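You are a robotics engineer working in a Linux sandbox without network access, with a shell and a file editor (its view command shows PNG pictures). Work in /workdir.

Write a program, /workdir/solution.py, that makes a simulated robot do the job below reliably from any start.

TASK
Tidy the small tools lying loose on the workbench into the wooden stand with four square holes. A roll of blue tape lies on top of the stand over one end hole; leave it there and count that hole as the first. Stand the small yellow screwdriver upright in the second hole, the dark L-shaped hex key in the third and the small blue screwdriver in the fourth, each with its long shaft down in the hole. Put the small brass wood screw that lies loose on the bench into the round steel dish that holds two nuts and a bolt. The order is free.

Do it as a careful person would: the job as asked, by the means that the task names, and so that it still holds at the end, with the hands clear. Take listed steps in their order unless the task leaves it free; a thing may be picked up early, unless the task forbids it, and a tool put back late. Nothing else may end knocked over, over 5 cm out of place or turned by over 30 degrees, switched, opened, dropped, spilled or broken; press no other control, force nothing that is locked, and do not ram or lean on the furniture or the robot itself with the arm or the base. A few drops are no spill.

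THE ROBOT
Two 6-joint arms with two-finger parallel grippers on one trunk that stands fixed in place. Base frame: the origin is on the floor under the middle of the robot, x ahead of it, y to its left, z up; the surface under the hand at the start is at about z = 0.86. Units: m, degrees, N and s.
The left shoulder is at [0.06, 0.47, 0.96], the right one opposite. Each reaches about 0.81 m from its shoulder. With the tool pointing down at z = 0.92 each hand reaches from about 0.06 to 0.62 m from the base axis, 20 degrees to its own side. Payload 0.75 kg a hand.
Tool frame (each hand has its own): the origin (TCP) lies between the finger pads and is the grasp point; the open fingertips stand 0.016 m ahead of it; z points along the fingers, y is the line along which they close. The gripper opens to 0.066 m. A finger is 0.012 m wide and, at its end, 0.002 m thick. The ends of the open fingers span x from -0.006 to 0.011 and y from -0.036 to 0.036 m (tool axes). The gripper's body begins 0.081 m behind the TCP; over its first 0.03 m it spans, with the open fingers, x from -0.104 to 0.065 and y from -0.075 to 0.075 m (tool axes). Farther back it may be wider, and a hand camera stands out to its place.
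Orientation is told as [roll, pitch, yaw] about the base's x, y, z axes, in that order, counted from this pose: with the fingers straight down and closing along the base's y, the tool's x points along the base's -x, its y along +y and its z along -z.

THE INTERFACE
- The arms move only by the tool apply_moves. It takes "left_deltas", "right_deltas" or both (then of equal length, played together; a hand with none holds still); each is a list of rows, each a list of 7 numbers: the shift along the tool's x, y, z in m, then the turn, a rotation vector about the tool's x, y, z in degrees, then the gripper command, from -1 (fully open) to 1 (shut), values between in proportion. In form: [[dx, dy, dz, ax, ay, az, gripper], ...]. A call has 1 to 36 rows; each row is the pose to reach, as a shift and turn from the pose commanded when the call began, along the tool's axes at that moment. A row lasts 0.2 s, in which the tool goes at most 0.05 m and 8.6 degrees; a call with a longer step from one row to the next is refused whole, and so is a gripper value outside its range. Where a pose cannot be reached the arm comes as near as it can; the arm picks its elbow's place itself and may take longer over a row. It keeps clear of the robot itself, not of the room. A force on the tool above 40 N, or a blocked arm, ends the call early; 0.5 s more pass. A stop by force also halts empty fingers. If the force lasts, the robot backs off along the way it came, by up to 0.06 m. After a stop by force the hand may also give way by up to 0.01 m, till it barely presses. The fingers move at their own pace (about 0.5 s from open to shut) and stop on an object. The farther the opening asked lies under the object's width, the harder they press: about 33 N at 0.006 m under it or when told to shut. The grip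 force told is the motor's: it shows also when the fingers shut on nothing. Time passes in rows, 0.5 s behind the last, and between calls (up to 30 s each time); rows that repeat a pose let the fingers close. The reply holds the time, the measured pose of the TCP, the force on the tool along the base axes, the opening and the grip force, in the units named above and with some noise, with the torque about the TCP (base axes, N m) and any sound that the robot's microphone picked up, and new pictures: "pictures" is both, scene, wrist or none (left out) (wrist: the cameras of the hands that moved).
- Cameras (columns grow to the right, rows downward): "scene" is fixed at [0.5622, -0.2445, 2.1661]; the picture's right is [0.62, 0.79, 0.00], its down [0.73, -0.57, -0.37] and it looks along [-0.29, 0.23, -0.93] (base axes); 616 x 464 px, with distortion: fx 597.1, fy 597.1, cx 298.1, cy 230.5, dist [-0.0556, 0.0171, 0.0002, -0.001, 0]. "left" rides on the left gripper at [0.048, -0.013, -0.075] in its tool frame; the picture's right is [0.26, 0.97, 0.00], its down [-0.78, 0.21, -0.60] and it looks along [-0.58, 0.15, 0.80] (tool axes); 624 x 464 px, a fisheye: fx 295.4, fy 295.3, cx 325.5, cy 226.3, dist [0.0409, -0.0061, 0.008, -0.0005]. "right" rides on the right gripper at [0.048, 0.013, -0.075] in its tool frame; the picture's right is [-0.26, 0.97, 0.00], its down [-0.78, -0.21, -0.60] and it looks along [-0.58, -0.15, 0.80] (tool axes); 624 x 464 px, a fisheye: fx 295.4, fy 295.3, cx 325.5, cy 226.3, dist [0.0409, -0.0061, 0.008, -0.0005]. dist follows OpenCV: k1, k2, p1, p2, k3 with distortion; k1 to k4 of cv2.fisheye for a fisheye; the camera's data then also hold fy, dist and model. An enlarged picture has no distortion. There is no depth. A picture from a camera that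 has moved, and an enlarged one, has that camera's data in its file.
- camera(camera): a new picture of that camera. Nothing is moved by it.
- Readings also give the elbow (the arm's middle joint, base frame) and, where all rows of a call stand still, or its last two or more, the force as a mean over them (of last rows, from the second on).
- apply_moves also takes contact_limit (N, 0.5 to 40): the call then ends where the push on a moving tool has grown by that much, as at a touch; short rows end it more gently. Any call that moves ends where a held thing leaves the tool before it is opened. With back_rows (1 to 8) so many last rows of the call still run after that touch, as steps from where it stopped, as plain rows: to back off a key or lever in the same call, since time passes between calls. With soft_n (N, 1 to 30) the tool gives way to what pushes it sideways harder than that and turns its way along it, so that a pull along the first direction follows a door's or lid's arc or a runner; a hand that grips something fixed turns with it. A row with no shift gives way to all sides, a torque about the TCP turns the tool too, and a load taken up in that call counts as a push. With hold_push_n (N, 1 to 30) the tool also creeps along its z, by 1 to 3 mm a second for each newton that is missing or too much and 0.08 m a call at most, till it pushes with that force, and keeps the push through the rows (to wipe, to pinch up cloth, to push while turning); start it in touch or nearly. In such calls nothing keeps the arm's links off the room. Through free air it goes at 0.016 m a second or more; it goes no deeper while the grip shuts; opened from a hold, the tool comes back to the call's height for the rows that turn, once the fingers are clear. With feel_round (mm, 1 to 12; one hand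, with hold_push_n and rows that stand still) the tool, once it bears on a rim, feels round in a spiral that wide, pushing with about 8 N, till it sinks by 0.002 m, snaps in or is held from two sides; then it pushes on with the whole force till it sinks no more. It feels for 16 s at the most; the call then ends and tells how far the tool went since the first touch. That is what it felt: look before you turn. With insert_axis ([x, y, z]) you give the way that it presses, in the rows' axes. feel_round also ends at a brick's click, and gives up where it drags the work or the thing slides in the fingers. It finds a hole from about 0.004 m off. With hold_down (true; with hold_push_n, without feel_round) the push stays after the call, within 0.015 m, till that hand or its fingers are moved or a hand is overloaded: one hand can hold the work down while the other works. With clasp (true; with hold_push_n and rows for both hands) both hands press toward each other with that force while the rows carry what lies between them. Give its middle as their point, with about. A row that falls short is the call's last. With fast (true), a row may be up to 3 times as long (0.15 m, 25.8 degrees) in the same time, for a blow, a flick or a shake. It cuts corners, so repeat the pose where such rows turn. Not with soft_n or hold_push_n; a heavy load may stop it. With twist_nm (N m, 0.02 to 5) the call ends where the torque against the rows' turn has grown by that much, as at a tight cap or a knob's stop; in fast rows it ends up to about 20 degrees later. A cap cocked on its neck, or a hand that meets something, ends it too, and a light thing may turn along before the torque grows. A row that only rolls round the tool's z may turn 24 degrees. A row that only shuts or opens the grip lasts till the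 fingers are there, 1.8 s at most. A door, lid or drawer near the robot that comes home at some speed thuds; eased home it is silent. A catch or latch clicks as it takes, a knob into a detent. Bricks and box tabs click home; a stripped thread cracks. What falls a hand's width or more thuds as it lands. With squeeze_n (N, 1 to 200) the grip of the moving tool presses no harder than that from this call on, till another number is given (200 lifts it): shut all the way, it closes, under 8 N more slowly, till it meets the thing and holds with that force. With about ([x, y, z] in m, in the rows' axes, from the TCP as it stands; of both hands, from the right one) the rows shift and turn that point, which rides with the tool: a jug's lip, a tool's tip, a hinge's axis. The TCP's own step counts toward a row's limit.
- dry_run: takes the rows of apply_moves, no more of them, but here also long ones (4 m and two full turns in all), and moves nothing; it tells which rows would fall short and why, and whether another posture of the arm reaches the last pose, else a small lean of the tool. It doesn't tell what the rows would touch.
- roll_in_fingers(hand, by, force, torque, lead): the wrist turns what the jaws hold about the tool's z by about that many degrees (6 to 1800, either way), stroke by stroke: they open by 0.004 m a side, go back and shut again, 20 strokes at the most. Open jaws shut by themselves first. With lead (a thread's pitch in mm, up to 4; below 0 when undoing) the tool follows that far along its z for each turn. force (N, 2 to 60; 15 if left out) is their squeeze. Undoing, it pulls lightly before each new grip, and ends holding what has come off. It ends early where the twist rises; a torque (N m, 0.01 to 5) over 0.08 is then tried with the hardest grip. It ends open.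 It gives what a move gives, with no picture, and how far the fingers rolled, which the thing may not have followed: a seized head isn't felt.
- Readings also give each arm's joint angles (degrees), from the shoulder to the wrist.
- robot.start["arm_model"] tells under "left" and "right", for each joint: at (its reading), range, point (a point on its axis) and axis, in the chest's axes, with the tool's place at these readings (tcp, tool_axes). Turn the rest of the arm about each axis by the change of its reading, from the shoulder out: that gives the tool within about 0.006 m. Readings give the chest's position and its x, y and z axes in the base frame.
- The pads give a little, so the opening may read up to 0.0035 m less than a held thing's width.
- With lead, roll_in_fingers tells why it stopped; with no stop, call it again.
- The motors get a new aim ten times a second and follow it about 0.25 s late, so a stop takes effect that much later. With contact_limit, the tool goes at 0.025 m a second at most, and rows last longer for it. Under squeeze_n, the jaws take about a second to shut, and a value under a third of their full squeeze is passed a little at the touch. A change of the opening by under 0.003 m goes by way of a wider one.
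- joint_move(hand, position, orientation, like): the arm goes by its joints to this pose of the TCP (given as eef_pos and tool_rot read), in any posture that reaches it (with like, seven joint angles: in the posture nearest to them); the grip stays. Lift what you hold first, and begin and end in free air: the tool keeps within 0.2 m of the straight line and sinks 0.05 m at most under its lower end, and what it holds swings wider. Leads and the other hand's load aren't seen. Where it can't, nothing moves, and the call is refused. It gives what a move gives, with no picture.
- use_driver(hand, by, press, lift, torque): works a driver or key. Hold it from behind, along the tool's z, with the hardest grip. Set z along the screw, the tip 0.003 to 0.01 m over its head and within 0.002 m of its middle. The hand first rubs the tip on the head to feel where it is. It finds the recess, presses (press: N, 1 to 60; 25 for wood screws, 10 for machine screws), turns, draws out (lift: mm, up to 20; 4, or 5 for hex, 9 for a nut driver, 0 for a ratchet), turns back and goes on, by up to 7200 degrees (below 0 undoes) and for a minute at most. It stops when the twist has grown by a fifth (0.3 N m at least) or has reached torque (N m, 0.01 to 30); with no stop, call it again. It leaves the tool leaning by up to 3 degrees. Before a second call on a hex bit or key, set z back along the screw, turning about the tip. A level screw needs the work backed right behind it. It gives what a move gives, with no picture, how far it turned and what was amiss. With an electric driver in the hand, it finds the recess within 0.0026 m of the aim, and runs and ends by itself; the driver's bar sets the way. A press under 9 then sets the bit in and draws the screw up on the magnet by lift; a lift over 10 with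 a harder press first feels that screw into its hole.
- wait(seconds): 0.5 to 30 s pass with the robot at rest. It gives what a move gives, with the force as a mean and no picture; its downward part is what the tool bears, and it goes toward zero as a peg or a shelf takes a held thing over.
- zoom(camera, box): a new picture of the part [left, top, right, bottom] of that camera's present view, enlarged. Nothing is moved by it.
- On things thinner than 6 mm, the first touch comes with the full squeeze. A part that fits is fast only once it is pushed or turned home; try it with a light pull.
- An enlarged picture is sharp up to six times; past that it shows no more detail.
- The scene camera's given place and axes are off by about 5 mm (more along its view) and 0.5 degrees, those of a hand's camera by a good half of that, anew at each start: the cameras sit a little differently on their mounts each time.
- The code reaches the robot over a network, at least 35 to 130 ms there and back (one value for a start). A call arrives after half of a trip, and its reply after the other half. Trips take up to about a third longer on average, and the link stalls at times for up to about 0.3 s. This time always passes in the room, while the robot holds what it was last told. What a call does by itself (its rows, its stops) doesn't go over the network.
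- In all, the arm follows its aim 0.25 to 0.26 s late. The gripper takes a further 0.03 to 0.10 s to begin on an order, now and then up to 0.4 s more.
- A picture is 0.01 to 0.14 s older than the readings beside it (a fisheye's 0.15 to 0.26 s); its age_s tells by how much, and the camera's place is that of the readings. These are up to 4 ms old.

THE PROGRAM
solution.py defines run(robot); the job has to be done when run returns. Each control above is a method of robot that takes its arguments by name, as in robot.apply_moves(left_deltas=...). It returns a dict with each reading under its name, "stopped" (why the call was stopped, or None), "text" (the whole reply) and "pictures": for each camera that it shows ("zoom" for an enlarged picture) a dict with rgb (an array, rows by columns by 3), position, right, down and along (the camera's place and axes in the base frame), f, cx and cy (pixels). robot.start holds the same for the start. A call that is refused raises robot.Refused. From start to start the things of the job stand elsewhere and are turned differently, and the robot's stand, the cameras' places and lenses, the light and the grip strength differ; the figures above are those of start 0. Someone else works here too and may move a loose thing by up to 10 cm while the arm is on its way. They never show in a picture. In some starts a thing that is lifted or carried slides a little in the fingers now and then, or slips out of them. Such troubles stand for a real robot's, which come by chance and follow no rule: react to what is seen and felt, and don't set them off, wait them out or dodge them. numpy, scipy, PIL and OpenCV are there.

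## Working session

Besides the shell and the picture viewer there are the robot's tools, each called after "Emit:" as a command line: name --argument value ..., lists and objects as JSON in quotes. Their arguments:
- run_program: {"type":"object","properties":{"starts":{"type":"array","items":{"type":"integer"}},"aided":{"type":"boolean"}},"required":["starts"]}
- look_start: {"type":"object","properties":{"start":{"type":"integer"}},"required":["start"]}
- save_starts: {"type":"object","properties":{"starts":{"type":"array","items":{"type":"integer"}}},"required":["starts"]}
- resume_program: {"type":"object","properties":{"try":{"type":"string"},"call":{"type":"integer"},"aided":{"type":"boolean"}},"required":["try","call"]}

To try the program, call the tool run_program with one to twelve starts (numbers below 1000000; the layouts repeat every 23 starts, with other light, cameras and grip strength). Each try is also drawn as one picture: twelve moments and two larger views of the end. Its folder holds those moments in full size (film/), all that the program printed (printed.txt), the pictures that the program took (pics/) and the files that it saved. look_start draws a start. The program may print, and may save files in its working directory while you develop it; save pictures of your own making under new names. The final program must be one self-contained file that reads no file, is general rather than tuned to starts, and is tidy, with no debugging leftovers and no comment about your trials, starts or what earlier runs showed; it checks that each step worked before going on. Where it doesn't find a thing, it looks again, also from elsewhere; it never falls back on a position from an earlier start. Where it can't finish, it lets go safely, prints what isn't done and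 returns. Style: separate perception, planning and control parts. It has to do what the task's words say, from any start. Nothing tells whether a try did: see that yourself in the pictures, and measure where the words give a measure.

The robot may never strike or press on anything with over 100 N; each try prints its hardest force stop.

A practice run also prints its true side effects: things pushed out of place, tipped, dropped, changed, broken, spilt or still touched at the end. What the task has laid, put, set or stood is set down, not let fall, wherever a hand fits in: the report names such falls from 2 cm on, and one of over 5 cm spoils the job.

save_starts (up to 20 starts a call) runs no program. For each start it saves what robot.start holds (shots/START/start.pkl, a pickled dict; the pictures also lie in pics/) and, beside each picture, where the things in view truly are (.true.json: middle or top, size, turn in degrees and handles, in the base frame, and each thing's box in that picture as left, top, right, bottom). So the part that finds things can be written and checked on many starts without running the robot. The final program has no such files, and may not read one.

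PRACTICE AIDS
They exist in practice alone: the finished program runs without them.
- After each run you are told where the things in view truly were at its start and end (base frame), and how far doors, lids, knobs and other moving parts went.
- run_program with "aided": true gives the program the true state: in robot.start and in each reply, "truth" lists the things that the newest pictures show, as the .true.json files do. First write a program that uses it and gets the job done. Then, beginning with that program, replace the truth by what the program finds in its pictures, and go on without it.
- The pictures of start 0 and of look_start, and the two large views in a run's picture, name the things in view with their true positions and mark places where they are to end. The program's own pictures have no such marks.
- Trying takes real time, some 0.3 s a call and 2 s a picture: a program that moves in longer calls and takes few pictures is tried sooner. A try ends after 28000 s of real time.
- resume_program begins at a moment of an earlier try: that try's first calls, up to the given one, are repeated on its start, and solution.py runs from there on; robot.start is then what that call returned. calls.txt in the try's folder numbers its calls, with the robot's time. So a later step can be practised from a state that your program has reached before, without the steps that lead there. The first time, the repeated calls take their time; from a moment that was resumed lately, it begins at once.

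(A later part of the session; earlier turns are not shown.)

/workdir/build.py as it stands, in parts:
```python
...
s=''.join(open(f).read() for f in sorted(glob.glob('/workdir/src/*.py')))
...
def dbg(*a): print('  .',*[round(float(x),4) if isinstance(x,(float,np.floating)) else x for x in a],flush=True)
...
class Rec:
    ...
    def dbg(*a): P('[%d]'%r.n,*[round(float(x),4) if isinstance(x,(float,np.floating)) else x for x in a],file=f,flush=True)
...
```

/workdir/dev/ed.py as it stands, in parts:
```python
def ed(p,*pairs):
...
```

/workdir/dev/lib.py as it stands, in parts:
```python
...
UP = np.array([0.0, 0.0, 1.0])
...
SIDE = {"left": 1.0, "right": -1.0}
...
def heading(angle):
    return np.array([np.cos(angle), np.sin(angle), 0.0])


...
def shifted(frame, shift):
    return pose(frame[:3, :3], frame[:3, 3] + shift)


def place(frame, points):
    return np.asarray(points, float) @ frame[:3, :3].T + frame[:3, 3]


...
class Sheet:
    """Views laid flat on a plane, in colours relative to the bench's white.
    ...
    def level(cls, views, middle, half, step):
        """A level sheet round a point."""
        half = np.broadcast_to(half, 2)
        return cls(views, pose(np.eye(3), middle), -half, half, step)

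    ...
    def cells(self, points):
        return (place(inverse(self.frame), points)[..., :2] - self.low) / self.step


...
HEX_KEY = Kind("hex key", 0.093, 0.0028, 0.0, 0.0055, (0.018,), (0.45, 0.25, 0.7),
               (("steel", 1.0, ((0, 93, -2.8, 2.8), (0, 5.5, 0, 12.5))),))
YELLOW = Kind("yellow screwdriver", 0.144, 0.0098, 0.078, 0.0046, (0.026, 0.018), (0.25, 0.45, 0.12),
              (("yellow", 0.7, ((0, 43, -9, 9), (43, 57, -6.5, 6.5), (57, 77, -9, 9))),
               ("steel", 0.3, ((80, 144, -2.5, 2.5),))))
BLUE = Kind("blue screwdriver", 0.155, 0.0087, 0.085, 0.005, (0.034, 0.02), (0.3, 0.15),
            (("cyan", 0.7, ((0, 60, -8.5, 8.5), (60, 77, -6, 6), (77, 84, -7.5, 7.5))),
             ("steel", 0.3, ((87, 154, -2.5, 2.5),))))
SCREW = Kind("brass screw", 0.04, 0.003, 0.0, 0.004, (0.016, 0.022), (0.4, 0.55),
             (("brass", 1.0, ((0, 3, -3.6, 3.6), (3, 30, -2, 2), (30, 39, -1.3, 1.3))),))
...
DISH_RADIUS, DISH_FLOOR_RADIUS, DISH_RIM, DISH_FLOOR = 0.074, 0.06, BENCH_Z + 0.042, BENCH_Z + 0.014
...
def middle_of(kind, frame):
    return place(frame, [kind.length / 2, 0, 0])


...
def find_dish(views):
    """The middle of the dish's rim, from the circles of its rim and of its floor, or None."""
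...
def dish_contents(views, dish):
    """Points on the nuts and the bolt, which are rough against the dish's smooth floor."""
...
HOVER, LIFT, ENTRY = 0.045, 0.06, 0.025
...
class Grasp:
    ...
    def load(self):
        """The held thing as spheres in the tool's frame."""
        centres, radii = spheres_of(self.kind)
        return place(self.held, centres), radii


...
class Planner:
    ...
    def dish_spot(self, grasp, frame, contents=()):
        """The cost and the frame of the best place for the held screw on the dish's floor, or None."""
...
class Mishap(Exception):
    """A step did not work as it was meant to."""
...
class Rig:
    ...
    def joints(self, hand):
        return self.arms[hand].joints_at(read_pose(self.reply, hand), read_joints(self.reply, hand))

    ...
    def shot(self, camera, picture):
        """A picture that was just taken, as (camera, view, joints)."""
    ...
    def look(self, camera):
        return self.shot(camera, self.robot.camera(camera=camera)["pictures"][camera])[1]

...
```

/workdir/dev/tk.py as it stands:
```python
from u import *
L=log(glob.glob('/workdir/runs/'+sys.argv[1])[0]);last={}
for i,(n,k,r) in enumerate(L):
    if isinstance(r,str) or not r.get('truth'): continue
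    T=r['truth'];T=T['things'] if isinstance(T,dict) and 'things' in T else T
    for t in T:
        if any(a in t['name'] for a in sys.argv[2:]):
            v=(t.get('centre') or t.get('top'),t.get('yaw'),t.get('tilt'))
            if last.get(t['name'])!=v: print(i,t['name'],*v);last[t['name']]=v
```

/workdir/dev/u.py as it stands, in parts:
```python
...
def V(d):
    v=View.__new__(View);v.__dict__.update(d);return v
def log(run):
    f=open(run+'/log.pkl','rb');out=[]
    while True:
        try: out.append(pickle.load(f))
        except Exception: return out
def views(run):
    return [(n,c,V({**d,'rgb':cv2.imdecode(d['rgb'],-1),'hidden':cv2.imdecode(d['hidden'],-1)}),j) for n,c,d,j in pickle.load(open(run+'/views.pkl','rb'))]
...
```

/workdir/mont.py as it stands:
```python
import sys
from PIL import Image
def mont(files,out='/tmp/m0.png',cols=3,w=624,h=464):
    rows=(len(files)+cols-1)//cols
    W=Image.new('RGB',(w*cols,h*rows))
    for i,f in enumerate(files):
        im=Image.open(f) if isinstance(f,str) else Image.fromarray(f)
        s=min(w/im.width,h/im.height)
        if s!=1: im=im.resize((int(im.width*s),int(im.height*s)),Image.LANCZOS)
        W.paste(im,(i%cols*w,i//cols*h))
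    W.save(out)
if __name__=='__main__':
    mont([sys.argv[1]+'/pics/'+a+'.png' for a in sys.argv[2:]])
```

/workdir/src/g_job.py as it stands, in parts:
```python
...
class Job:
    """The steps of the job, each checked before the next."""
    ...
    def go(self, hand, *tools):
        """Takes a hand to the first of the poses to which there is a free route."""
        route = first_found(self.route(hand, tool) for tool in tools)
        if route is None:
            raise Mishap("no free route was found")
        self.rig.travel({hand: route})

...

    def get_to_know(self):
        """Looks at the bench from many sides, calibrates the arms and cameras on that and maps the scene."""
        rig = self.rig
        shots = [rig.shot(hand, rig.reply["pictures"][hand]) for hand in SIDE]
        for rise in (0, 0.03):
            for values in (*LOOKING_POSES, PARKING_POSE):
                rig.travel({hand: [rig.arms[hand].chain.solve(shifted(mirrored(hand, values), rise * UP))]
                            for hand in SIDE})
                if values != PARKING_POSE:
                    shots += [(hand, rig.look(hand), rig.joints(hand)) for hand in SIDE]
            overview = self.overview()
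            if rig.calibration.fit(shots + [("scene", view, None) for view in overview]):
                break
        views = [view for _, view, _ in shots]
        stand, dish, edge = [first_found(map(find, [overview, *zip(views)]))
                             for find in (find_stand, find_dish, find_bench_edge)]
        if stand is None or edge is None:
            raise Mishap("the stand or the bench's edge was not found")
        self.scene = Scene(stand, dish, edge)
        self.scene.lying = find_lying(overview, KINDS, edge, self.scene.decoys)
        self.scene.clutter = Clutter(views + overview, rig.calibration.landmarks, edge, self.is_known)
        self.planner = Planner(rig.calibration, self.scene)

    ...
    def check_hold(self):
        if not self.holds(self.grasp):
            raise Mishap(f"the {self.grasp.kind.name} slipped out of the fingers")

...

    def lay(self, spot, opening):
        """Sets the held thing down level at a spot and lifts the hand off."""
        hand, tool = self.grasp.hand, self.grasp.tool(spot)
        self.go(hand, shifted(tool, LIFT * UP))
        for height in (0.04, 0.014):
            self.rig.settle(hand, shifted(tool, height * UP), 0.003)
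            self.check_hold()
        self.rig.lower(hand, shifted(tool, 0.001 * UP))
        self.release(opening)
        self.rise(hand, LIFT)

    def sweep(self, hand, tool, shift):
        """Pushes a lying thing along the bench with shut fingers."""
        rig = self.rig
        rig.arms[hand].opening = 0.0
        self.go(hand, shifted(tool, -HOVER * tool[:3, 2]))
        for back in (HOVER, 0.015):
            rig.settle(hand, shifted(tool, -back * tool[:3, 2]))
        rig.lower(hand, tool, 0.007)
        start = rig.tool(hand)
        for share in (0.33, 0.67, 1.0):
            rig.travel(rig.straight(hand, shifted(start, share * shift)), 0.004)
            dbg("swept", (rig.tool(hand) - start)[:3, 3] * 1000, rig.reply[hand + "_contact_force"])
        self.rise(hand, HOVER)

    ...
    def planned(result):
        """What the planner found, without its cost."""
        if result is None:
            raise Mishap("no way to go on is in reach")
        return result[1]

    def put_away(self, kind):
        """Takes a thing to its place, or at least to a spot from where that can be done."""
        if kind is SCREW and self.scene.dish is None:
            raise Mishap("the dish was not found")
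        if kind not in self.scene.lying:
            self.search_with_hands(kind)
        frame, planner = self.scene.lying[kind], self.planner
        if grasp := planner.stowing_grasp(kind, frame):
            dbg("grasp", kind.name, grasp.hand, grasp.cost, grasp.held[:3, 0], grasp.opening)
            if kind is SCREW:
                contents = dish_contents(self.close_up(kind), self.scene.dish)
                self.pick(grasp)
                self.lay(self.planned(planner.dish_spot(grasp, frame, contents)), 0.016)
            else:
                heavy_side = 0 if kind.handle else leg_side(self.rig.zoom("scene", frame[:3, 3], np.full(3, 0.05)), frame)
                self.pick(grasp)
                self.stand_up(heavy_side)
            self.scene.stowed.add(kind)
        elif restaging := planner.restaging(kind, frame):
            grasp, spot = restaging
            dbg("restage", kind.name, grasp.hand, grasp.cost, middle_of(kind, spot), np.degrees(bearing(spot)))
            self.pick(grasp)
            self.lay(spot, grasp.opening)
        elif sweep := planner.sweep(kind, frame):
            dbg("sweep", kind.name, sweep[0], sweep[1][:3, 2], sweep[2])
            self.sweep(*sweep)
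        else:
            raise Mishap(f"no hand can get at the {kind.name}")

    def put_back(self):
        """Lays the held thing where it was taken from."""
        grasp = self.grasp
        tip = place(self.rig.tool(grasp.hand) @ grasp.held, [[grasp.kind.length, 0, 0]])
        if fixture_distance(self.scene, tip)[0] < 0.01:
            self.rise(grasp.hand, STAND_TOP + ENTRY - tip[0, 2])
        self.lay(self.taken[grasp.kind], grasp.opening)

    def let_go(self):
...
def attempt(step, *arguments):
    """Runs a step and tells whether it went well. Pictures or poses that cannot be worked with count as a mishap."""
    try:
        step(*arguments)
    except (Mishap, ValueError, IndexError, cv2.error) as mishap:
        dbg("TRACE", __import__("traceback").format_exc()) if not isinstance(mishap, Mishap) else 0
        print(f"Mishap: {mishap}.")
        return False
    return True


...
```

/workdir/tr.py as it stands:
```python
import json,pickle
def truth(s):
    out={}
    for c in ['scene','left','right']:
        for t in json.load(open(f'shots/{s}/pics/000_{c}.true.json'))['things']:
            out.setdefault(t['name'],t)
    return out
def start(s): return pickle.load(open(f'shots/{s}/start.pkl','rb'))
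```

```bash
cd /workdir && python dev/tk.py 011_start47 hex | sed -n 1,24p; awk -F'[][]' '$2>=80 && $2<=112' runs/011_start47/dbg.txt | cut -c1-170 | grep -v -E "lower|search"; echo ----; python dev/tk.py 009_start4 hex | tail -14;  awk -F'[][]' '$2>=325 && $2<=346' runs/009_start4/dbg.txt | cut -c1-170 | grep -v -E "lower|search"; cat dev/u.py
```

```text
0 stout hex key [0.395, 0.104, 0.863] 16.0 0
54 stout hex key [0.396, 0.101, 0.863] 17.0 1
55 stout hex key [0.396, 0.102, 0.914] 17.0 2
56 stout hex key [0.352, 0.055, 0.919] 119.0 1
57 stout hex key [0.354, 0.056, 0.899] 120.0 1
58 stout hex key [0.352, 0.054, 0.874] 120.0 1
59 stout hex key [0.353, 0.057, 0.863] 119.0 0
66 stout hex key [0.354, 0.057, 0.863] 119.0 0
95 stout hex key [0.354, 0.06, 0.915] 120.0 1
96 stout hex key [0.365, 0.078, 0.867] -165.0 90
128 stout hex key [0.364, 0.082, 0.867] -166.0 90
129 stout hex key [0.363, 0.082, 0.917] -166.0 91
130 stout hex key [0.448, 0.042, 1.02] -98.0 135
131 stout hex key [0.494, -0.008, 1.036] -124.0 91
132 stout hex key [0.495, -0.008, 1.035] -126.0 91
135 stout hex key [0.492, -0.008, 1.011] 178.0 90
136 stout hex key [0.492, -0.008, 1.011] 177.0 90
137 stout hex key [0.493, -0.01, 1.011] -1.0 90
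138 stout hex key [0.494, -0.008, 0.982] -27.0 90
139 stout hex key [0.497, 0.0, 0.954] -27.0 91
140 stout hex key [0.497, 0.0, 0.944] -32.0 91
141 stout hex key [0.497, 0.0, 0.941] -30.0 91
142 stout hex key [0.497, 0.0, 0.94] -31.0 91
143 stout hex key [0.497, 0.0, 0.938] -27.0 91
[80] dish 0.7034 [0.394 0.446 0.902]
[80] restand 0.9414 [-0.4   -0.002  0.   ]
[81] in hole hex key 0.0
[81] found 0.7974 [ 0.311 -0.338  0.869] 87.5
[81] found 0.8507 [0.353 0.213 0.87 ] -48.0
[81] found 0.7177 [0.361 0.06  0.863] -60.5
[81] found 0.5623 [0.5   0.279 0.863] 144.5
[81] grasp hex key left 1.4093 [-0.934  0.     0.358] 0.024
[85] settle left [ 1.184  0.392 -0.141] 0.2344 [ 0.13 -0.2   0.14 -0.16 -0.11  0.19]
[86] sight 0.8602 [-2.999 -1.251  0.   ] -0.5
[87] settle left [ 0.058 -0.743  0.525] 0.1719 [-0.02 -0.22  0.29 -0.02 -0.17  0.04]
[88] sight 0.8512 [-3.  0.  0.] 0.0
[93] down [0.253 1.541 3.04 ] [-1.2, 1.5, 6.2]
[94] gripped 0.0047 [-1.323  0.543  3.245]
[96] STOP ['stopped in row 17 (left hand): the held thing left the tool; the commanded pose is now the measured one']
[96] PRINT Mishap: a move was stopped: stopped in row 17 (left hand): the held thing left the tool; the commanded pose is now the measured one.
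[109] dish 0.7065 [0.394 0.446 0.902]
[109] restand 0.9414 [0. 0. 0.]
[110] in hole hex key 0.0
[110] found 0.7982 [ 0.311 -0.338  0.869] 87.5
[110] found 0.8493 [0.353 0.213 0.87 ] -48.0
[110] found 0.7845 [0.37  0.082 0.863] 14.5
[110] found 0.5694 [0.5   0.279 0.863] 144.5
[110] grasp hex key right 0.0 [-0.839  0.     0.545] 0.024
----
312 stout hex key [0.402, 0.045, 0.863] -89.0 0
313 stout hex key [0.405, 0.068, 0.863] -89.0 0
314 stout hex key [0.406, 0.087, 0.863] -89.0 0
315 stout hex key [0.406, 0.091, 0.863] -89.0 0
343 stout hex key [0.405, 0.091, 0.863] -89.0 1
344 stout hex key [0.406, 0.123, 0.863] -49.0 0
378 stout hex key [0.406, 0.123, 0.863] -49.0 1
379 stout hex key [0.405, 0.125, 0.917] -49.0 1
380 stout hex key [0.401, 0.145, 0.927] -120.0 0
381 stout hex key [0.401, 0.145, 0.903] -121.0 0
382 stout hex key [0.401, 0.146, 0.878] -120.0 0
383 stout hex key [0.401, 0.147, 0.866] -120.0 1
384 stout hex key [0.401, 0.147, 0.864] -120.0 1
385 stout hex key [0.401, 0.147, 0.863] -120.0 0
[326] dish 0.7369 [0.412 0.475 0.902]
[326] restand 0.7698 [0. 0. 0.]
[327] in hole yellow screwdriver 368.5
[328] in hole blue screwdriver 359.25
[329] found 0.8473 [0.402 0.094 0.863] 91.5
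[329] restage hex key left 7.3248 [0.395 0.15  0.863] 60.0
[331] settle left [ 1.247 -1.263  1.851] 0.5386 [-0.1  -0.43 -0.46 -0.25 -0.14  0.1 ]
[332] settle left [ 1.918 -0.782  1.938] 0.4823 [-0.11 -0.45 -0.31 -0.11 -0.17  0.09]
[333] settle left [ 2.593 -0.714  1.733] 0.5579 [-0.1  -0.47 -0.17  0.03  0.01  0.05]
[334] settle left [ 1.333 -1.113  1.693] 0.4349 [-0.06 -0.48 -0.04 -0.27  0.04  0.3 ]
[335] sight 0.785 [-0.001  0.838  0.   ] -0.5
[336] settle left [-0.249 -0.288  1.002] 0.2472 [-0.05 -0.37 -0.06 -0.52  0.02  0.34]
[337] sight 0.8667 [0.5 0.5 0. ] 0.0
[342] down [1.01  0.145 0.672] [6.6, -2.2, 8.5]
[343] gripped 0.0049 [-0.399 -0.749  0.664]
[344] PRINT Mishap: the hex key slipped out of the fingers.
[345] STOP ['stopped in row 1 (left hand): the held thing left the tool; the commanded pose is now the measured one']
[345] PRINT Mishap: a move was stopped: stopped in row 1 (left hand): the held thing left the tool; the commanded pose is now the measured one.
import sys,pickle,glob,time;sys.path[:0]=['/workdir/dev','/workdir']
import lib
from lib import *
from tr import *
from mont import mont
def V(d):
    v=View.__new__(View);v.__dict__.update(d);return v
def log(run):
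    f=open(run+'/log.pkl','rb');out=[]
    while True:
        try: out.append(pickle.load(f))
        except Exception: return out
def views(run):
    return [(n,c,V({**d,'rgb':cv2.imdecode(d['rgb'],-1),'hidden':cv2.imdecode(d['hidden'],-1)}),j) for n,c,d,j in pickle.load(open(run+'/views.pkl','rb'))]
def show(S): return np.ascontiguousarray(np.clip(S.rgb*220,0,255).astype(np.uint8))
def world(run):
    """calibrated shots of the first survey, cached"""
    import os
    run=glob.glob('/workdir/runs/'+run)[0];vs=views(run);cal=Calibration(log(run)[0][2])
    n=[k for k,c,v,j in vs if c=='scene'][0]+10;shots=[(c,v,j) for k,c,v,j in vs if k<n]
    if os.path.exists(run+'/cal.pkl'): val,cal.rise,cal.landmarks=pickle.load(open(run+'/cal.pkl','rb'));cal.adopt(val)
    else:
        d=lib.dbg;lib.dbg=lambda *a:0;cal.fit(shots);lib.dbg=d;pickle.dump((cal.values,cal.rise,cal.landmarks),open(run+'/cal.pkl','wb'))
    return cal,[v for c,v,j in shots if c!='scene'],[v for c,v,j in shots if c=='scene']
def scene_of(run):
    cal,ws,ov=world(run);d=lib.dbg;lib.dbg=lambda *a:0
    J=Job.__new__(Job);e=find_bench_edge(ov);J.scene=sc=Scene(find_stand(ov),find_dish(ov),e);sc.lying=find_lying(ov,KINDS,e,sc.decoys);sc.clutter=Clutter(ws+ov,cal.landmarks,e,J.is_known);lib.dbg=d
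    return cal,ws,ov,sc
```

```bash
cd /workdir && cat dev/ed.py && grep -n "def lay_in_dish" src/g_job.py; cat > /tmp/e1.py <<'EOF'
import sys;sys.path.insert(0,'/workdir/dev')
from ed import ed
ed('g_job.py','''                self.lay(self.planned(planner.dish_spot(grasp, frame, contents)), 0.016)
''','''                self.lay_in_dish(self.planned(planner.dish_spot(grasp, frame, contents)))
''','''    def sweep(self, hand, tool, shift):
''','''    def lay_in_dish(self, spot):
        """Sets the held screw down at a spot in the dish, unless the hand's camera shows that the dish was moved."""
        self.go(self.grasp.hand, shifted(self.grasp.tool(spot), LIFT * UP))
        dish = find_dish([self.rig.look(self.grasp.hand)])
        dbg("dish off", None if dish is None else 1000 * (dish - self.scene.dish))
        if dish is not None and np.linalg.norm(dish - self.scene.dish) > 0.012:
            raise Mishap("the dish is not where it was seen")
        self.lay(spot, 0.016)

    def sweep(self, hand, tool, shift):
''','''        """Sets the held thing down level at a spot and lifts the hand off."""
        hand, tool = self.grasp.hand, self.grasp.tool(spot)
        self.go(hand, shifted(tool, LIFT * UP))
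''','''        """Sets the thing that is held over a spot down there and lifts the hand off."""
        hand, tool = self.grasp.hand, self.grasp.tool(spot)
''','''    def lay(self, spot, opening):
''','''    def carry_over(self, spot):
        self.go(self.grasp.hand, shifted(self.grasp.tool(spot), LIFT * UP))
        self.check_hold()

    def lay(self, spot, opening):
''','''        self.go(self.grasp.hand, shifted(self.grasp.tool(spot), LIFT * UP))
        dish = find''','''        self.carry_over(spot)
        dish = find''','''            self.lay(spot, grasp.opening)
''','''            self.carry_over(spot)
            self.lay(spot, grasp.opening)
''','''        self.lay(self.taken[grasp.kind], grasp.opening)
''','''        self.carry_over(self.taken[grasp.kind])
        self.lay(self.taken[grasp.kind], grasp.opening)
''')
EOF
grep -q "def lay_in_dish" src/g_job.py || python /tmp/e1.py
cat > dev/fault1.py <<'EOF'

# ---- test only: injected faults
_n={}
def _once(k,t=1):
    _n[k]=_n.get(k,0)+1;return _n[k]<=t
_fs=find_stand
def find_stand(v):
    return None if _n.get('know',0)<2 else _fs(v)
_gk=Job.get_to_know
def _g(s): _once('know');return _gk(s)
Job.get_to_know=_g
_pa=Job.put_away
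def _p(s,kind):
    if kind in (BLUE,SCREW) and _once(('hide',kind.name)):
        dbg('FAULT hide',kind.name,middle_of(kind,s.scene.lying.pop(kind)))
    return _pa(s,kind)
Job.put_away=_p
_rl=Job.release
def _r(s,o):
    if s.grasp.kind is YELLOW and place(s.rig.tool(s.grasp.hand),[0,0,0])[2]>.94 and _once('back'): raise Mishap('FAULT in hole')
    return _rl(s,o)
Job.release=_r
_go=Job.go
def _o(s,hand,*t):
    if s.grasp is not None and s.grasp.kind is HEX_KEY and _once('route',3): raise Mishap('FAULT no route')
    return _go(s,hand,*t)
Job.go=_o
EOF
python build.py dev/fault1.py && python -c "import solution" && grep -n "carry_over\|self.lay(" src/g_job.py
```

```text
def ed(p,*pairs):
    p='/workdir/src/'+p;s=open(p).read()
    for a,b in zip(pairs[::2],pairs[1::2]):
        if isinstance(a,tuple):
            i=s.index(a[0]);j=s.index(a[1],i) if a[1] else len(s);s=s[:i]+b+s[j:]
        else:
            assert s.count(a)==1,(s.count(a),a);s=s.replace(a,b)
    open(p,'w').write(s)
202:    def carry_over(self, spot):
218:        self.carry_over(spot)
223:        self.lay(spot, 0.016)
306:            self.carry_over(spot)
307:            self.lay(spot, grasp.opening)
320:        self.carry_over(self.taken[grasp.kind])
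321:        self.lay(self.taken[grasp.kind], grasp.opening)
```

Emit:
run_program --starts '[71,74]' --aided true

```text
start 71: the program crashed; ended at 70 s after 45 calls; force stops 0; side effects: none; picture: runs/013_start71/film.png
truly, at the start (base frame, m): blue screwdriver middle [0.349, -0.313, 0.868], turned -126.0 degrees; fourth hole of the tool stand top [0.4, -0.126, 0.872], turned -90.0 degrees; stout hex key middle [0.259, -0.056, 0.863], turned -46.0 degrees; third hole of the tool stand top [0.4, -0.059, 0.872], turned -90.0 degrees; yellow screwdriver middle [0.246, 0.069, 0.87], turned 49.0 degrees; second hole of the tool stand top [0.4, 0.008, 0.872], turned -90.0 degrees; brass wood screw middle [0.319, 0.163, 0.863], turned -4.0 degrees; steel parts dish middle [0.314, 0.388, 0.881], turned 121.0 degrees; insulating tape middle [0.4, 0.075, 0.959], turned -90.0 degrees; tool stand middle [0.4, -0.02, 0.905], turned -90.0 degrees; nail middle [0.505, -0.18, 0.946], slid to 0.0 (shut 0.0, open 0.029); right screw middle [0.505, -0.035, 0.909], turned to 0.0 degrees (shut -1080.0, open 0.0); left screw middle [0.505, 0.045, 0.917], turned to -1080.0 degrees (shut -1080.0, open 0.0); beech block with a brass plate middle [0.505, 0.005, 0.883], turned -90.0 degrees; bolt middle [0.295, 0.377, 0.883], turned 121.0 degrees; pine block middle [0.505, -0.235, 0.895], turned -90.0 degrees
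truly, at the end (base frame, m): blue screwdriver middle [0.349, -0.313, 0.868], turned -126.0 degrees; fourth hole of the tool stand top [0.4, -0.126, 0.872], turned -90.0 degrees; stout hex key middle [0.259, -0.056, 0.863], turned -46.0 degrees; third hole of the tool stand top [0.4, -0.059, 0.872], turned -90.0 degrees; yellow screwdriver middle [0.246, 0.069, 0.87], turned 49.0 degrees; second hole of the tool stand top [0.4, 0.008, 0.872], turned -90.0 degrees; brass wood screw middle [0.319, 0.163, 0.863], turned -4.0 degrees; steel parts dish middle [0.314, 0.388, 0.881], turned 121.0 degrees; vice jaw middle [0.202, -0.78, 0.93], slid to 0.0 (shut 0.0, open 0.08); big screwdriver middle [0.205, 0.642, 0.896], turned -172.0 degrees; oak chisel middle [0.238, 0.716, 0.901], turned 21.0 degrees; orange pliers middle [0.262, 0.744, 0.899], turned -155.0 degrees; orange pliers handle middle [0.244, 0.744, 0.898], turned to 0.0 degrees (shut 0.0, open 28.0); rusty bolster middle [0.262, 0.776, 0.906], turned 179.0 degrees; maroon screwdriver middle [0.226, 0.662, 0.889], turned -172.0 degrees; tool tub middle [0.234, 0.75, 0.902], turned -90.0 degrees
truly, parts that move: nail slides from 0 (shut) to 29 (open) mm: 0 at the start, 0 to 0 on the way, 0 at the end; right screw turns from -1080 (shut) to 0 (open) degrees: 0 at the start, 0 to 0 on the way, 0 at the end; left screw turns from -1080 (shut) to 0 (open) degrees: -1080 at the start, -1080 to -1080 on the way, -1080 at the end; vice jaw slides from 0 (shut) to 80 (open) mm: 0 at the start, 0 to 0 on the way, 0 at the end; orange pliers handle turns from 0 (shut) to 28 (open) degrees: 0 at the start, 0 to 0 on the way, 0 at the end; vice screw bar turns from 0 (shut) to 200 (open) degrees: 0 at the start, 0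 to 0 on the way, 0 at the end
Mishap: the stand or the bench's edge was not found.
Traceback (most recent call last):
  File "solution.py", line 1951, in run
    try: _run(r)
         ~~~~^^^
  File "solution.py", line 1895, in run
    job.tidy_up()
    ~~~~~~~~~~~^^
  File "solution.py", line 1866, in tidy_up
    tries, informed = dict.fromkeys(KINDS, 0), self.persist(self.get_to_know)
                                               ~~~~~~~~~~~~^^^^^^^^^^^^^^^^^^
  File "solution.py", line 1859, in persist
    if attempt(step):
       ~~~~~~~^^^^^^
  File "solution.py", line 1885, in attempt
    step(*arguments)
    ~~~~^^^^^^^^^^^^
  File "solution.py", line 1910, in _g
    def _g(s): _once('know');return _gk(s)
                                    ~~~^^^
  File "solution.py", line 1582, in get_to_know
    shots = [rig.shot(hand, rig.reply["pictures"][hand]) for hand in SIDE]
                            ~~~~~~~~~~~~~~~~~~~~~^^^^^^
KeyError: 'left'

start 74: the program crashed; ended at 67 s after 45 calls; force stops 0; side effects: none; picture: runs/013_start74/film.png
truly, at the start (base frame, m): blue screwdriver middle [0.352, -0.412, 0.868], turned -33.0 degrees; fourth hole of the tool stand top [0.4, -0.126, 0.872], turned -90.0 degrees; stout hex key middle [0.258, -0.051, 0.863], turned 93.0 degrees; third hole of the tool stand top [0.4, -0.059, 0.872], turned -90.0 degrees; yellow screwdriver middle [0.263, 0.135, 0.87], turned 127.0 degrees; brass wood screw middle [0.418, 0.188, 0.863], turned -144.0 degrees; steel parts dish middle [0.33, 0.433, 0.881], turned 5.0 degrees; insulating tape middle [0.4, 0.075, 0.959], turned -90.0 degrees; tool stand middle [0.4, -0.02, 0.905], turned -90.0 degrees; nail middle [0.505, -0.18, 0.946], slid to 0.0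 (shut 0.0, open 0.029); right screw middle [0.505, -0.035, 0.909], turned to 0.0 degrees (shut -1080.0, open 0.0); left screw middle [0.505, 0.045, 0.917], turned to -1080.0 degrees (shut -1080.0, open 0.0); beech block with a brass plate middle [0.505, 0.005, 0.883], turned -90.0 degrees; pine block middle [0.505, -0.235, 0.895], turned -90.0 degrees; oilstone middle [0.502, 0.28, 0.876], turned -90.0 degrees; nut middle [0.32, 0.414, 0.878], turned 10.0 degrees
truly, at the end (base frame, m): blue screwdriver middle [0.352, -0.412, 0.868], turned -33.0 degrees; fourth hole of the tool stand top [0.4, -0.126, 0.872], turned -90.0 degrees; stout hex key middle [0.258, -0.051, 0.863], turned 93.0 degrees; third hole of the tool stand top [0.4, -0.059, 0.872], turned -90.0 degrees; yellow screwdriver middle [0.263, 0.135, 0.87], turned 127.0 degrees; second hole of the tool stand top [0.4, 0.008, 0.872], turned -90.0 degrees; brass wood screw middle [0.418, 0.188, 0.863], turned -144.0 degrees; steel parts dish middle [0.33, 0.433, 0.881], turned 5.0 degrees; vice jaw middle [0.202, -0.78, 0.93], slid to 0.0 (shut 0.0, open 0.08); big screwdriver middle [0.205, 0.642, 0.896], turned -172.0 degrees; oak chisel middle [0.238, 0.716, 0.901], turned 21.0 degrees; orange pliers middle [0.262, 0.744, 0.899], turned -155.0 degrees; orange pliers handle middle [0.244, 0.744, 0.898], turned to 0.0 degrees (shut 0.0, open 28.0); rusty bolster middle [0.262, 0.776, 0.906], turned 179.0 degrees; long chisel middle [0.248, 0.642, 0.887], turned 180.0 degrees; tool tub middle [0.234, 0.75, 0.902], turned -90.0 degrees
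truly, parts that move: nail slides from 0 (shut) to 29 (open) mm: 0 at the start, 0 to 0 on the way, 0 at the end; right screw turns from -1080 (shut) to 0 (open) degrees: 0 at the start, 0 to 0 on the way, 0 at the end; left screw turns from -1080 (shut) to 0 (open) degrees: -1080 at the start, -1080 to -1080 on the way, -1080 at the end; vice jaw slides from 0 (shut) to 80 (open) mm: 0 at the start, 0 to 0 on the way, 0 at the end; orange pliers handle turns from 0 (shut) to 28 (open) degrees: 0 at the start, 0 to 0 on the way, 0 at the end; vice screw bar turns from 0 (shut) to 200 (open) degrees: 0 at the start, 0 to 0 on the way, 0 at the end
Mishap: the stand or the bench's edge was not found.
Traceback (most recent call last):
  File "solution.py", line 1951, in run
    try: _run(r)
         ~~~~^^^
  File "solution.py", line 1895, in run
    job.tidy_up()
    ~~~~~~~~~~~^^
  File "solution.py", line 1866, in tidy_up
    tries, informed = dict.fromkeys(KINDS, 0), self.persist(self.get_to_know)
                                               ~~~~~~~~~~~~^^^^^^^^^^^^^^^^^^
  File "solution.py", line 1859, in persist
    if attempt(step):
       ~~~~~~~^^^^^^
  File "solution.py", line 1885, in attempt
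    step(*arguments)
    ~~~~^^^^^^^^^^^^
  File "solution.py", line 1910, in _g
    def _g(s): _once('know');return _gk(s)
                                    ~~~^^^
  File "solution.py", line 1582, in get_to_know
    shots = [rig.shot(hand, rig.reply["pictures"][hand]) for hand in SIDE]
                            ~~~~~~~~~~~~~~~~~~~~~^^^^^^
KeyError: 'left'
```

```bash
cd /workdir && cat > /tmp/e2.py <<'EOF'
import sys;sys.path.insert(0,'/workdir/dev')
from ed import ed
ed('g_job.py','''        shots = [rig.shot(hand, rig.reply["pictures"][hand]) for hand in SIDE]
''','''        shots = self.hand_shots()
''','''                    shots += [(hand, rig.look(hand), rig.joints(hand)) for hand in SIDE]
''','''                    shots += self.hand_shots()
''','''    def get_to_know(self):
''','''    def hand_shots(self):
        return [(hand, self.rig.look(hand), self.rig.joints(hand)) for hand in SIDE]

    def get_to_know(self):
''','(Mishap, ValueError, IndexError, cv2.error)','(Mishap, ValueError, LookupError, ArithmeticError, cv2.error)')
EOF
python /tmp/e2.py && python build.py dev/fault1.py && python -c "import solution"
```

```text
(no output)
```

Emit:
run_program --starts '[71,74]' --aided true

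```text
start 71: the program ran to its end; ended at 950 s after 514 calls; force stops 0; side effects: none; picture: runs/014_start71/film.png
truly, at the start (base frame, m): blue screwdriver middle [0.349, -0.313, 0.868], turned -126.0 degrees; fourth hole of the tool stand top [0.4, -0.126, 0.872], turned -90.0 degrees; stout hex key middle [0.259, -0.056, 0.863], turned -46.0 degrees; third hole of the tool stand top [0.4, -0.059, 0.872], turned -90.0 degrees; yellow screwdriver middle [0.246, 0.069, 0.87], turned 49.0 degrees; second hole of the tool stand top [0.4, 0.008, 0.872], turned -90.0 degrees; brass wood screw middle [0.319, 0.163, 0.863], turned -4.0 degrees; steel parts dish middle [0.314, 0.388, 0.881], turned 121.0 degrees; insulating tape middle [0.4, 0.075, 0.959], turned -90.0 degrees; tool stand middle [0.4, -0.02, 0.905], turned -90.0 degrees; nail middle [0.505, -0.18, 0.946], slid to 0.0 (shut 0.0, open 0.029); right screw middle [0.505, -0.035, 0.909], turned to 0.0 degrees (shut -1080.0, open 0.0); left screw middle [0.505, 0.045, 0.917], turned to -1080.0 degrees (shut -1080.0, open 0.0); beech block with a brass plate middle [0.505, 0.005, 0.883], turned -90.0 degrees; bolt middle [0.295, 0.377, 0.883], turned 121.0 degrees; pine block middle [0.505, -0.235, 0.895], turned -90.0 degrees
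truly, at the end (base frame, m): blue screwdriver middle [0.406, -0.129, 0.949], turned -173.0 degrees; fourth hole of the tool stand top [0.4, -0.126, 0.872], turned -90.0 degrees; stout hex key middle [0.404, -0.051, 0.917], turned 47.0 degrees; yellow screwdriver middle [0.396, 0.007, 0.944], turned -2.0 degrees; second hole of the tool stand top [0.4, 0.008, 0.872], turned -90.0 degrees; brass wood screw middle [0.309, 0.376, 0.881], turned 1.0 degrees; steel parts dish middle [0.314, 0.388, 0.881], turned 121.0 degrees; vice jaw middle [0.202, -0.78, 0.93], slid to 0.0 (shut 0.0, open 0.08); big screwdriver middle [0.205, 0.642, 0.896], turned -172.0 degrees; oak chisel middle [0.238, 0.716, 0.901], turned 21.0 degrees; orange pliers middle [0.262, 0.744, 0.899], turned -155.0 degrees; maroon screwdriver middle [0.226, 0.662, 0.889], turned -172.0 degrees; orange pliers handle middle [0.244, 0.744, 0.898], turned to 0.0 degrees (shut 0.0, open 28.0); rusty bolster middle [0.262, 0.776, 0.906], turned 179.0 degrees; long chisel middle [0.248, 0.642, 0.887], turned 180.0 degrees; tool tub middle [0.234, 0.75, 0.902], turned -90.0 degrees
truly, parts that move: nail slides from 0 (shut) to 29 (open) mm: 0 at the start, 0 to 0 on the way, 0 at the end; right screw turns from -1080 (shut) to 0 (open) degrees: 0 at the start, 0 to 0 on the way, 0 at the end; left screw turns from -1080 (shut) to 0 (open) degrees: -1080 at the start, -1080 to -1080 on the way, -1080 at the end; vice jaw slides from 0 (shut) to 80 (open) mm: 0 at the start, 0 to 0 on the way, 0 at the end; orange pliers handle turns from 0 (shut) to 28 (open) degrees: 0 at the start, 0 to 0 on the way, 0 at the end; vice screw bar turns from 0 (shut) to 200 (open) degrees: 0 at the start, 0 to 0 on the way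, 0 at the end; left screw thread slides from -8 (shut) to 0 (open) mm: -7.5 at the start, -7.5 to -7.5 on the way, -7.5 at the end
Mishap: the stand or the bench's edge was not found.
Mishap: FAULT no route.
Mishap: FAULT no route.
Mishap: FAULT no route.
Mishap: the hex key is not where it was seen.
Mishap: FAULT in hole.
Everything is put away.

start 74: the program ran to its end; ended at 867 s after 497 calls; force stops 0; side effects: none; picture: runs/014_start74/film.png
truly, at the start (base frame, m): blue screwdriver middle [0.352, -0.412, 0.868], turned -33.0 degrees; fourth hole of the tool stand top [0.4, -0.126, 0.872], turned -90.0 degrees; stout hex key middle [0.258, -0.051, 0.863], turned 93.0 degrees; third hole of the tool stand top [0.4, -0.059, 0.872], turned -90.0 degrees; yellow screwdriver middle [0.263, 0.135, 0.87], turned 127.0 degrees; brass wood screw middle [0.418, 0.188, 0.863], turned -144.0 degrees; steel parts dish middle [0.33, 0.433, 0.881], turned 5.0 degrees; insulating tape middle [0.4, 0.075, 0.959], turned -90.0 degrees; tool stand middle [0.4, -0.02, 0.905], turned -90.0 degrees; nail middle [0.505, -0.18, 0.946], slid to 0.0 (shut 0.0, open 0.029); right screw middle [0.505, -0.035, 0.909], turned to 0.0 degrees (shut -1080.0, open 0.0); left screw middle [0.505, 0.045, 0.917], turned to -1080.0 degrees (shut -1080.0, open 0.0); beech block with a brass plate middle [0.505, 0.005, 0.883], turned -90.0 degrees; pine block middle [0.505, -0.235, 0.895], turned -90.0 degrees; oilstone middle [0.502, 0.28, 0.876], turned -90.0 degrees; nut middle [0.32, 0.414, 0.878], turned 10.0 degrees
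truly, at the end (base frame, m): blue screwdriver middle [0.406, -0.132, 0.947], turned 157.0 degrees; stout hex key middle [0.404, -0.057, 0.917], turned -43.0 degrees; third hole of the tool stand top [0.4, -0.059, 0.872], turned -90.0 degrees; yellow screwdriver middle [0.396, 0.01, 0.944], turned 1.0 degrees; brass wood screw middle [0.294, 0.433, 0.877], turned -159.0 degrees; steel parts dish middle [0.33, 0.433, 0.881], turned 5.0 degrees; vice jaw middle [0.202, -0.78, 0.93], slid to 0.0 (shut 0.0, open 0.08); big screwdriver middle [0.205, 0.642, 0.896], turned -172.0 degrees; oak chisel middle [0.238, 0.716, 0.901], turned 21.0 degrees; orange pliers middle [0.262, 0.744, 0.899], turned -155.0 degrees; rusty bolster middle [0.262, 0.776, 0.906], turned 179.0 degrees; long chisel middle [0.248, 0.642, 0.887], turned 180.0 degrees; tool tub middle [0.234, 0.75, 0.902], turned -90.0 degrees; wide chisel middle [0.235, 0.696, 0.882], turned 178.0 degrees; split chisel handle middle [0.165, 0.671, 0.884], turned 6.0 degrees; vice screw bar middle [0.128, -0.78, 0.906], turned to 0.0 degrees (shut 0.0, open 200.0)
truly, parts that move: nail slides from 0 (shut) to 29 (open) mm: 0 at the start, 0 to 0 on the way, 0 at the end; right screw turns from -1080 (shut) to 0 (open) degrees: 0 at the start, 0 to 0 on the way, 0 at the end; left screw turns from -1080 (shut) to 0 (open) degrees: -1080 at the start, -1080 to -1080 on the way, -1080 at the end; vice jaw slides from 0 (shut) to 80 (open) mm: 0 at the start, 0 to 0 on the way, 0 at the end; orange pliers handle turns from 0 (shut) to 28 (open) degrees: 0 at the start, 0 to 0 on the way, 0 at the end; vice screw bar turns from 0 (shut) to 200 (open) degrees: 0 at the start, 0 to 0 on the way, 0 at the end; left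 screw thread slides from -8 (shut) to 0 (open) mm: -7.5 at the start, -7.5 to -7.5 on the way, -7.5 at the end
Mishap: the stand or the bench's edge was not found.
Mishap: FAULT no route.
Mishap: FAULT no route.
Mishap: FAULT no route.
Mishap: FAULT in hole.
Everything is put away.
```

```bash
cd /workdir && for r in 71 74; do echo == $r; grep -E -A2 "FAULT hide" runs/014_start$r/dbg.txt | cut -c1-150; grep -E "dish off|TRACE|STOP" runs/014_start$r/dbg.txt; done; grep -A14 "dish off" runs/014_start71/dbg.txt | cut -c1-150; python dev/tk.py 014_start71 brass\ wood nut bolt | tail -14; python dev/tk.py 014_start71 hex | head -9; python dev/tk.py 014_start74 blue | tail -6; cat dev/m.py
```

```text
== 71
[387] FAULT hide blue screwdriver [ 0.355 -0.316  0.869]
[389] search blue screwdriver [0.14 0.09]
[391] search blue screwdriver []
--
[464] FAULT hide brass screw [0.325 0.161 0.863]
[466] search brass screw [0.6  0.55 0.29 0.28 0.24 0.22]
[466] found 0.605 [0.32  0.161 0.863] -3.5
[488] dish off [ 3. -1.  0.]
== 74
[368] FAULT hide blue screwdriver [ 0.351 -0.411  0.869]
[370] search blue screwdriver [0.15 0.11]
[372] search blue screwdriver []
--
[448] FAULT hide brass screw [0.417 0.189 0.863]
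[450] search brass screw [0.39 0.35 0.22 0.21 0.2  0.2 ]
[450] found 0.3909 [0.417 0.19  0.863] -146.0
[472] dish off [1. 1. 0.]
[488] dish off [ 3. -1.  0.]
[489] settle left [ 0.127 -1.122 -0.009] 0.2205 [ 0.17 -0.03 -0.37 -0.53  0.16  0.49]
[490] settle left [ 1.363 -0.674  0.731] 0.1362 [ 0.18 -0.17 -0.06 -0.57  0.07  0.48]
[492] lower 9.9 29.24
[510] dish 0.7334 [0.321 0.387 0.902]
[510] restand 0.7804 [0. 0. 0.]
[511] in hole hex key 58.25
[512] in hole yellow screwdriver 431.25
[513] in hole blue screwdriver 349.25
[514] PRINT Everything is put away.
[514] cpu 175.4987
496 brass wood screw [0.312, 0.378, 0.889] -1.0 2
496 bolt [0.296, 0.376, 0.883] 121.0 1
496 nut [0.336, 0.387, 0.878] 126.0 0
496 nut [0.32, 0.41, 0.878] 131.0 0
497 brass wood screw [0.309, 0.378, 0.881] -4.0 40
497 bolt [0.296, 0.373, 0.883] 121.0 0
497 nut [0.336, 0.387, 0.878] 126.0 0
497 nut [0.32, 0.41, 0.878] 131.0 0
498 brass wood screw [0.309, 0.376, 0.881] 1.0 35
498 bolt [0.296, 0.37, 0.883] 121.0 0
498 nut [0.336, 0.387, 0.878] 126.0 0
498 nut [0.32, 0.41, 0.878] 131.0 0
499 nut [0.336, 0.387, 0.878] 126.0 0
499 nut [0.32, 0.41, 0.878] 131.0 0
0 stout hex key [0.259, -0.056, 0.863] -46.0 0
108 stout hex key [0.259, -0.057, 0.863] -46.0 0
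109 stout hex key [0.26, -0.059, 0.916] -46.0 1
110 stout hex key [0.262, -0.055, 0.893] -46.0 2
111 stout hex key [0.263, -0.053, 0.868] -46.0 2
112 stout hex key [0.262, -0.054, 0.863] -46.0 2
113 stout hex key [0.262, -0.054, 0.863] -46.0 0
132 stout hex key [0.293, -0.003, 0.863] -56.0 0
163 stout hex key [0.293, -0.003, 0.863] -57.0 1
422 blue screwdriver [0.398, -0.126, 0.956] 169.0 90
423 blue screwdriver [0.398, -0.126, 0.954] 169.0 90
424 blue screwdriver [0.397, -0.126, 0.952] 169.0 90
425 blue screwdriver [0.398, -0.126, 0.95] 170.0 90
426 blue screwdriver [0.398, -0.126, 0.949] 173.0 90
427 blue screwdriver [0.406, -0.132, 0.947] 157.0 76
from u import *
r=glob.glob('/workdir/runs/'+sys.argv[1])[0];vs=views(r);ims=[]
for n in map(int,sys.argv[2:]):
    for k,c,v,j in vs:
        if k==n:
            im=v.rgb.copy();cv2.drawContours(im,cv2.findContours(v.hidden,0,1)[0],-1,(255,0,255),1)
            if c!='scene': im=np.ascontiguousarray(im[::-1,::-1])
            cv2.putText(im,str(n),(5,25),0,.8,(0,255,0),2);ims.append(im)
mont(ims,cols=min(len(ims),3 if len(ims)<7 else 4),w=480 if len(ims)<7 else 400,h=360 if len(ims)<7 else 300)
```

```bash
cd /workdir && cat > dev/dc.py <<'EOF'
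from u import *
import re
ims=[]
for run in sorted(sum([glob.glob('/workdir/runs/'+a) for a in sys.argv[1:]],[])):
    d=open(run+'/dbg.txt').read()
    g=re.findall(r'\[(\d+)\] grasp brass',d)
    if not g: continue
    n=int(g[-1])+1
    dish=[np.array(b.split(),float) for a,b in re.findall(r'\[(\d+)\] dish [\d.]+ \[(.*?)\]',d) if int(a)<n][-1]
    raw=[x for x in pickle.load(open(run+'/views.pkl','rb')) if x[0]==n][0];dd=raw[2]
    v=V({**dd,'rgb':cv2.imdecode(dd['rgb'],-1),'hidden':cv2.imdecode(dd['hidden'],-1)})
    P=dish_contents([v],dish);S=Sheet.level([v],[*dish[:2],DISH_FLOOR+.006],DISH_RADIUS,.0005);im=np.ascontiguousarray(np.clip(S.rgb*330,0,255).astype(np.uint8))
    for c in S.cells(P): cv2.circle(im,tuple(np.int32(c)),0,(255,0,0),-1)
    L=log(run);cur={};s=None
    for _,k,r in L[n:]:
        if not isinstance(r,str) and r.get('truth'):
            T=r['truth'];T=T['things'] if isinstance(T,dict) else T
            for t in T:
                if t['name'].startswith('brass wood'): s=t
    a=np.radians(s['yaw']);e=S.cells(np.array(s['centre'])+np.outer([-.02,.02],heading(a))).astype(int)
    cv2.line(im,tuple(e[0]),tuple(e[1]),(0,255,0),2);cv2.putText(im,run[14:],(2,14),0,.5,(255,255,0),1);ims.append(im)
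mont(ims,cols=6,w=256,h=256)
EOF
python dev/dc.py '014_*' '012_*' '011_*' '010_start2*'; cat mont.py; ls /tmp/m?.png
```

```text
import sys
from PIL import Image
def mont(files,out='/tmp/m0.png',cols=3,w=624,h=464):
    rows=(len(files)+cols-1)//cols
    W=Image.new('RGB',(w*cols,h*rows))
    for i,f in enumerate(files):
        im=Image.open(f) if isinstance(f,str) else Image.fromarray(f)
        s=min(w/im.width,h/im.height)
        if s!=1: im=im.resize((int(im.width*s),int(im.height*s)),Image.LANCZOS)
        W.paste(im,(i%cols*w,i//cols*h))
    W.save(out)
if __name__=='__main__':
    mont([sys.argv[1]+'/pics/'+a+'.png' for a in sys.argv[2:]])
/tmp/m0.png
/tmp/m1.png
```

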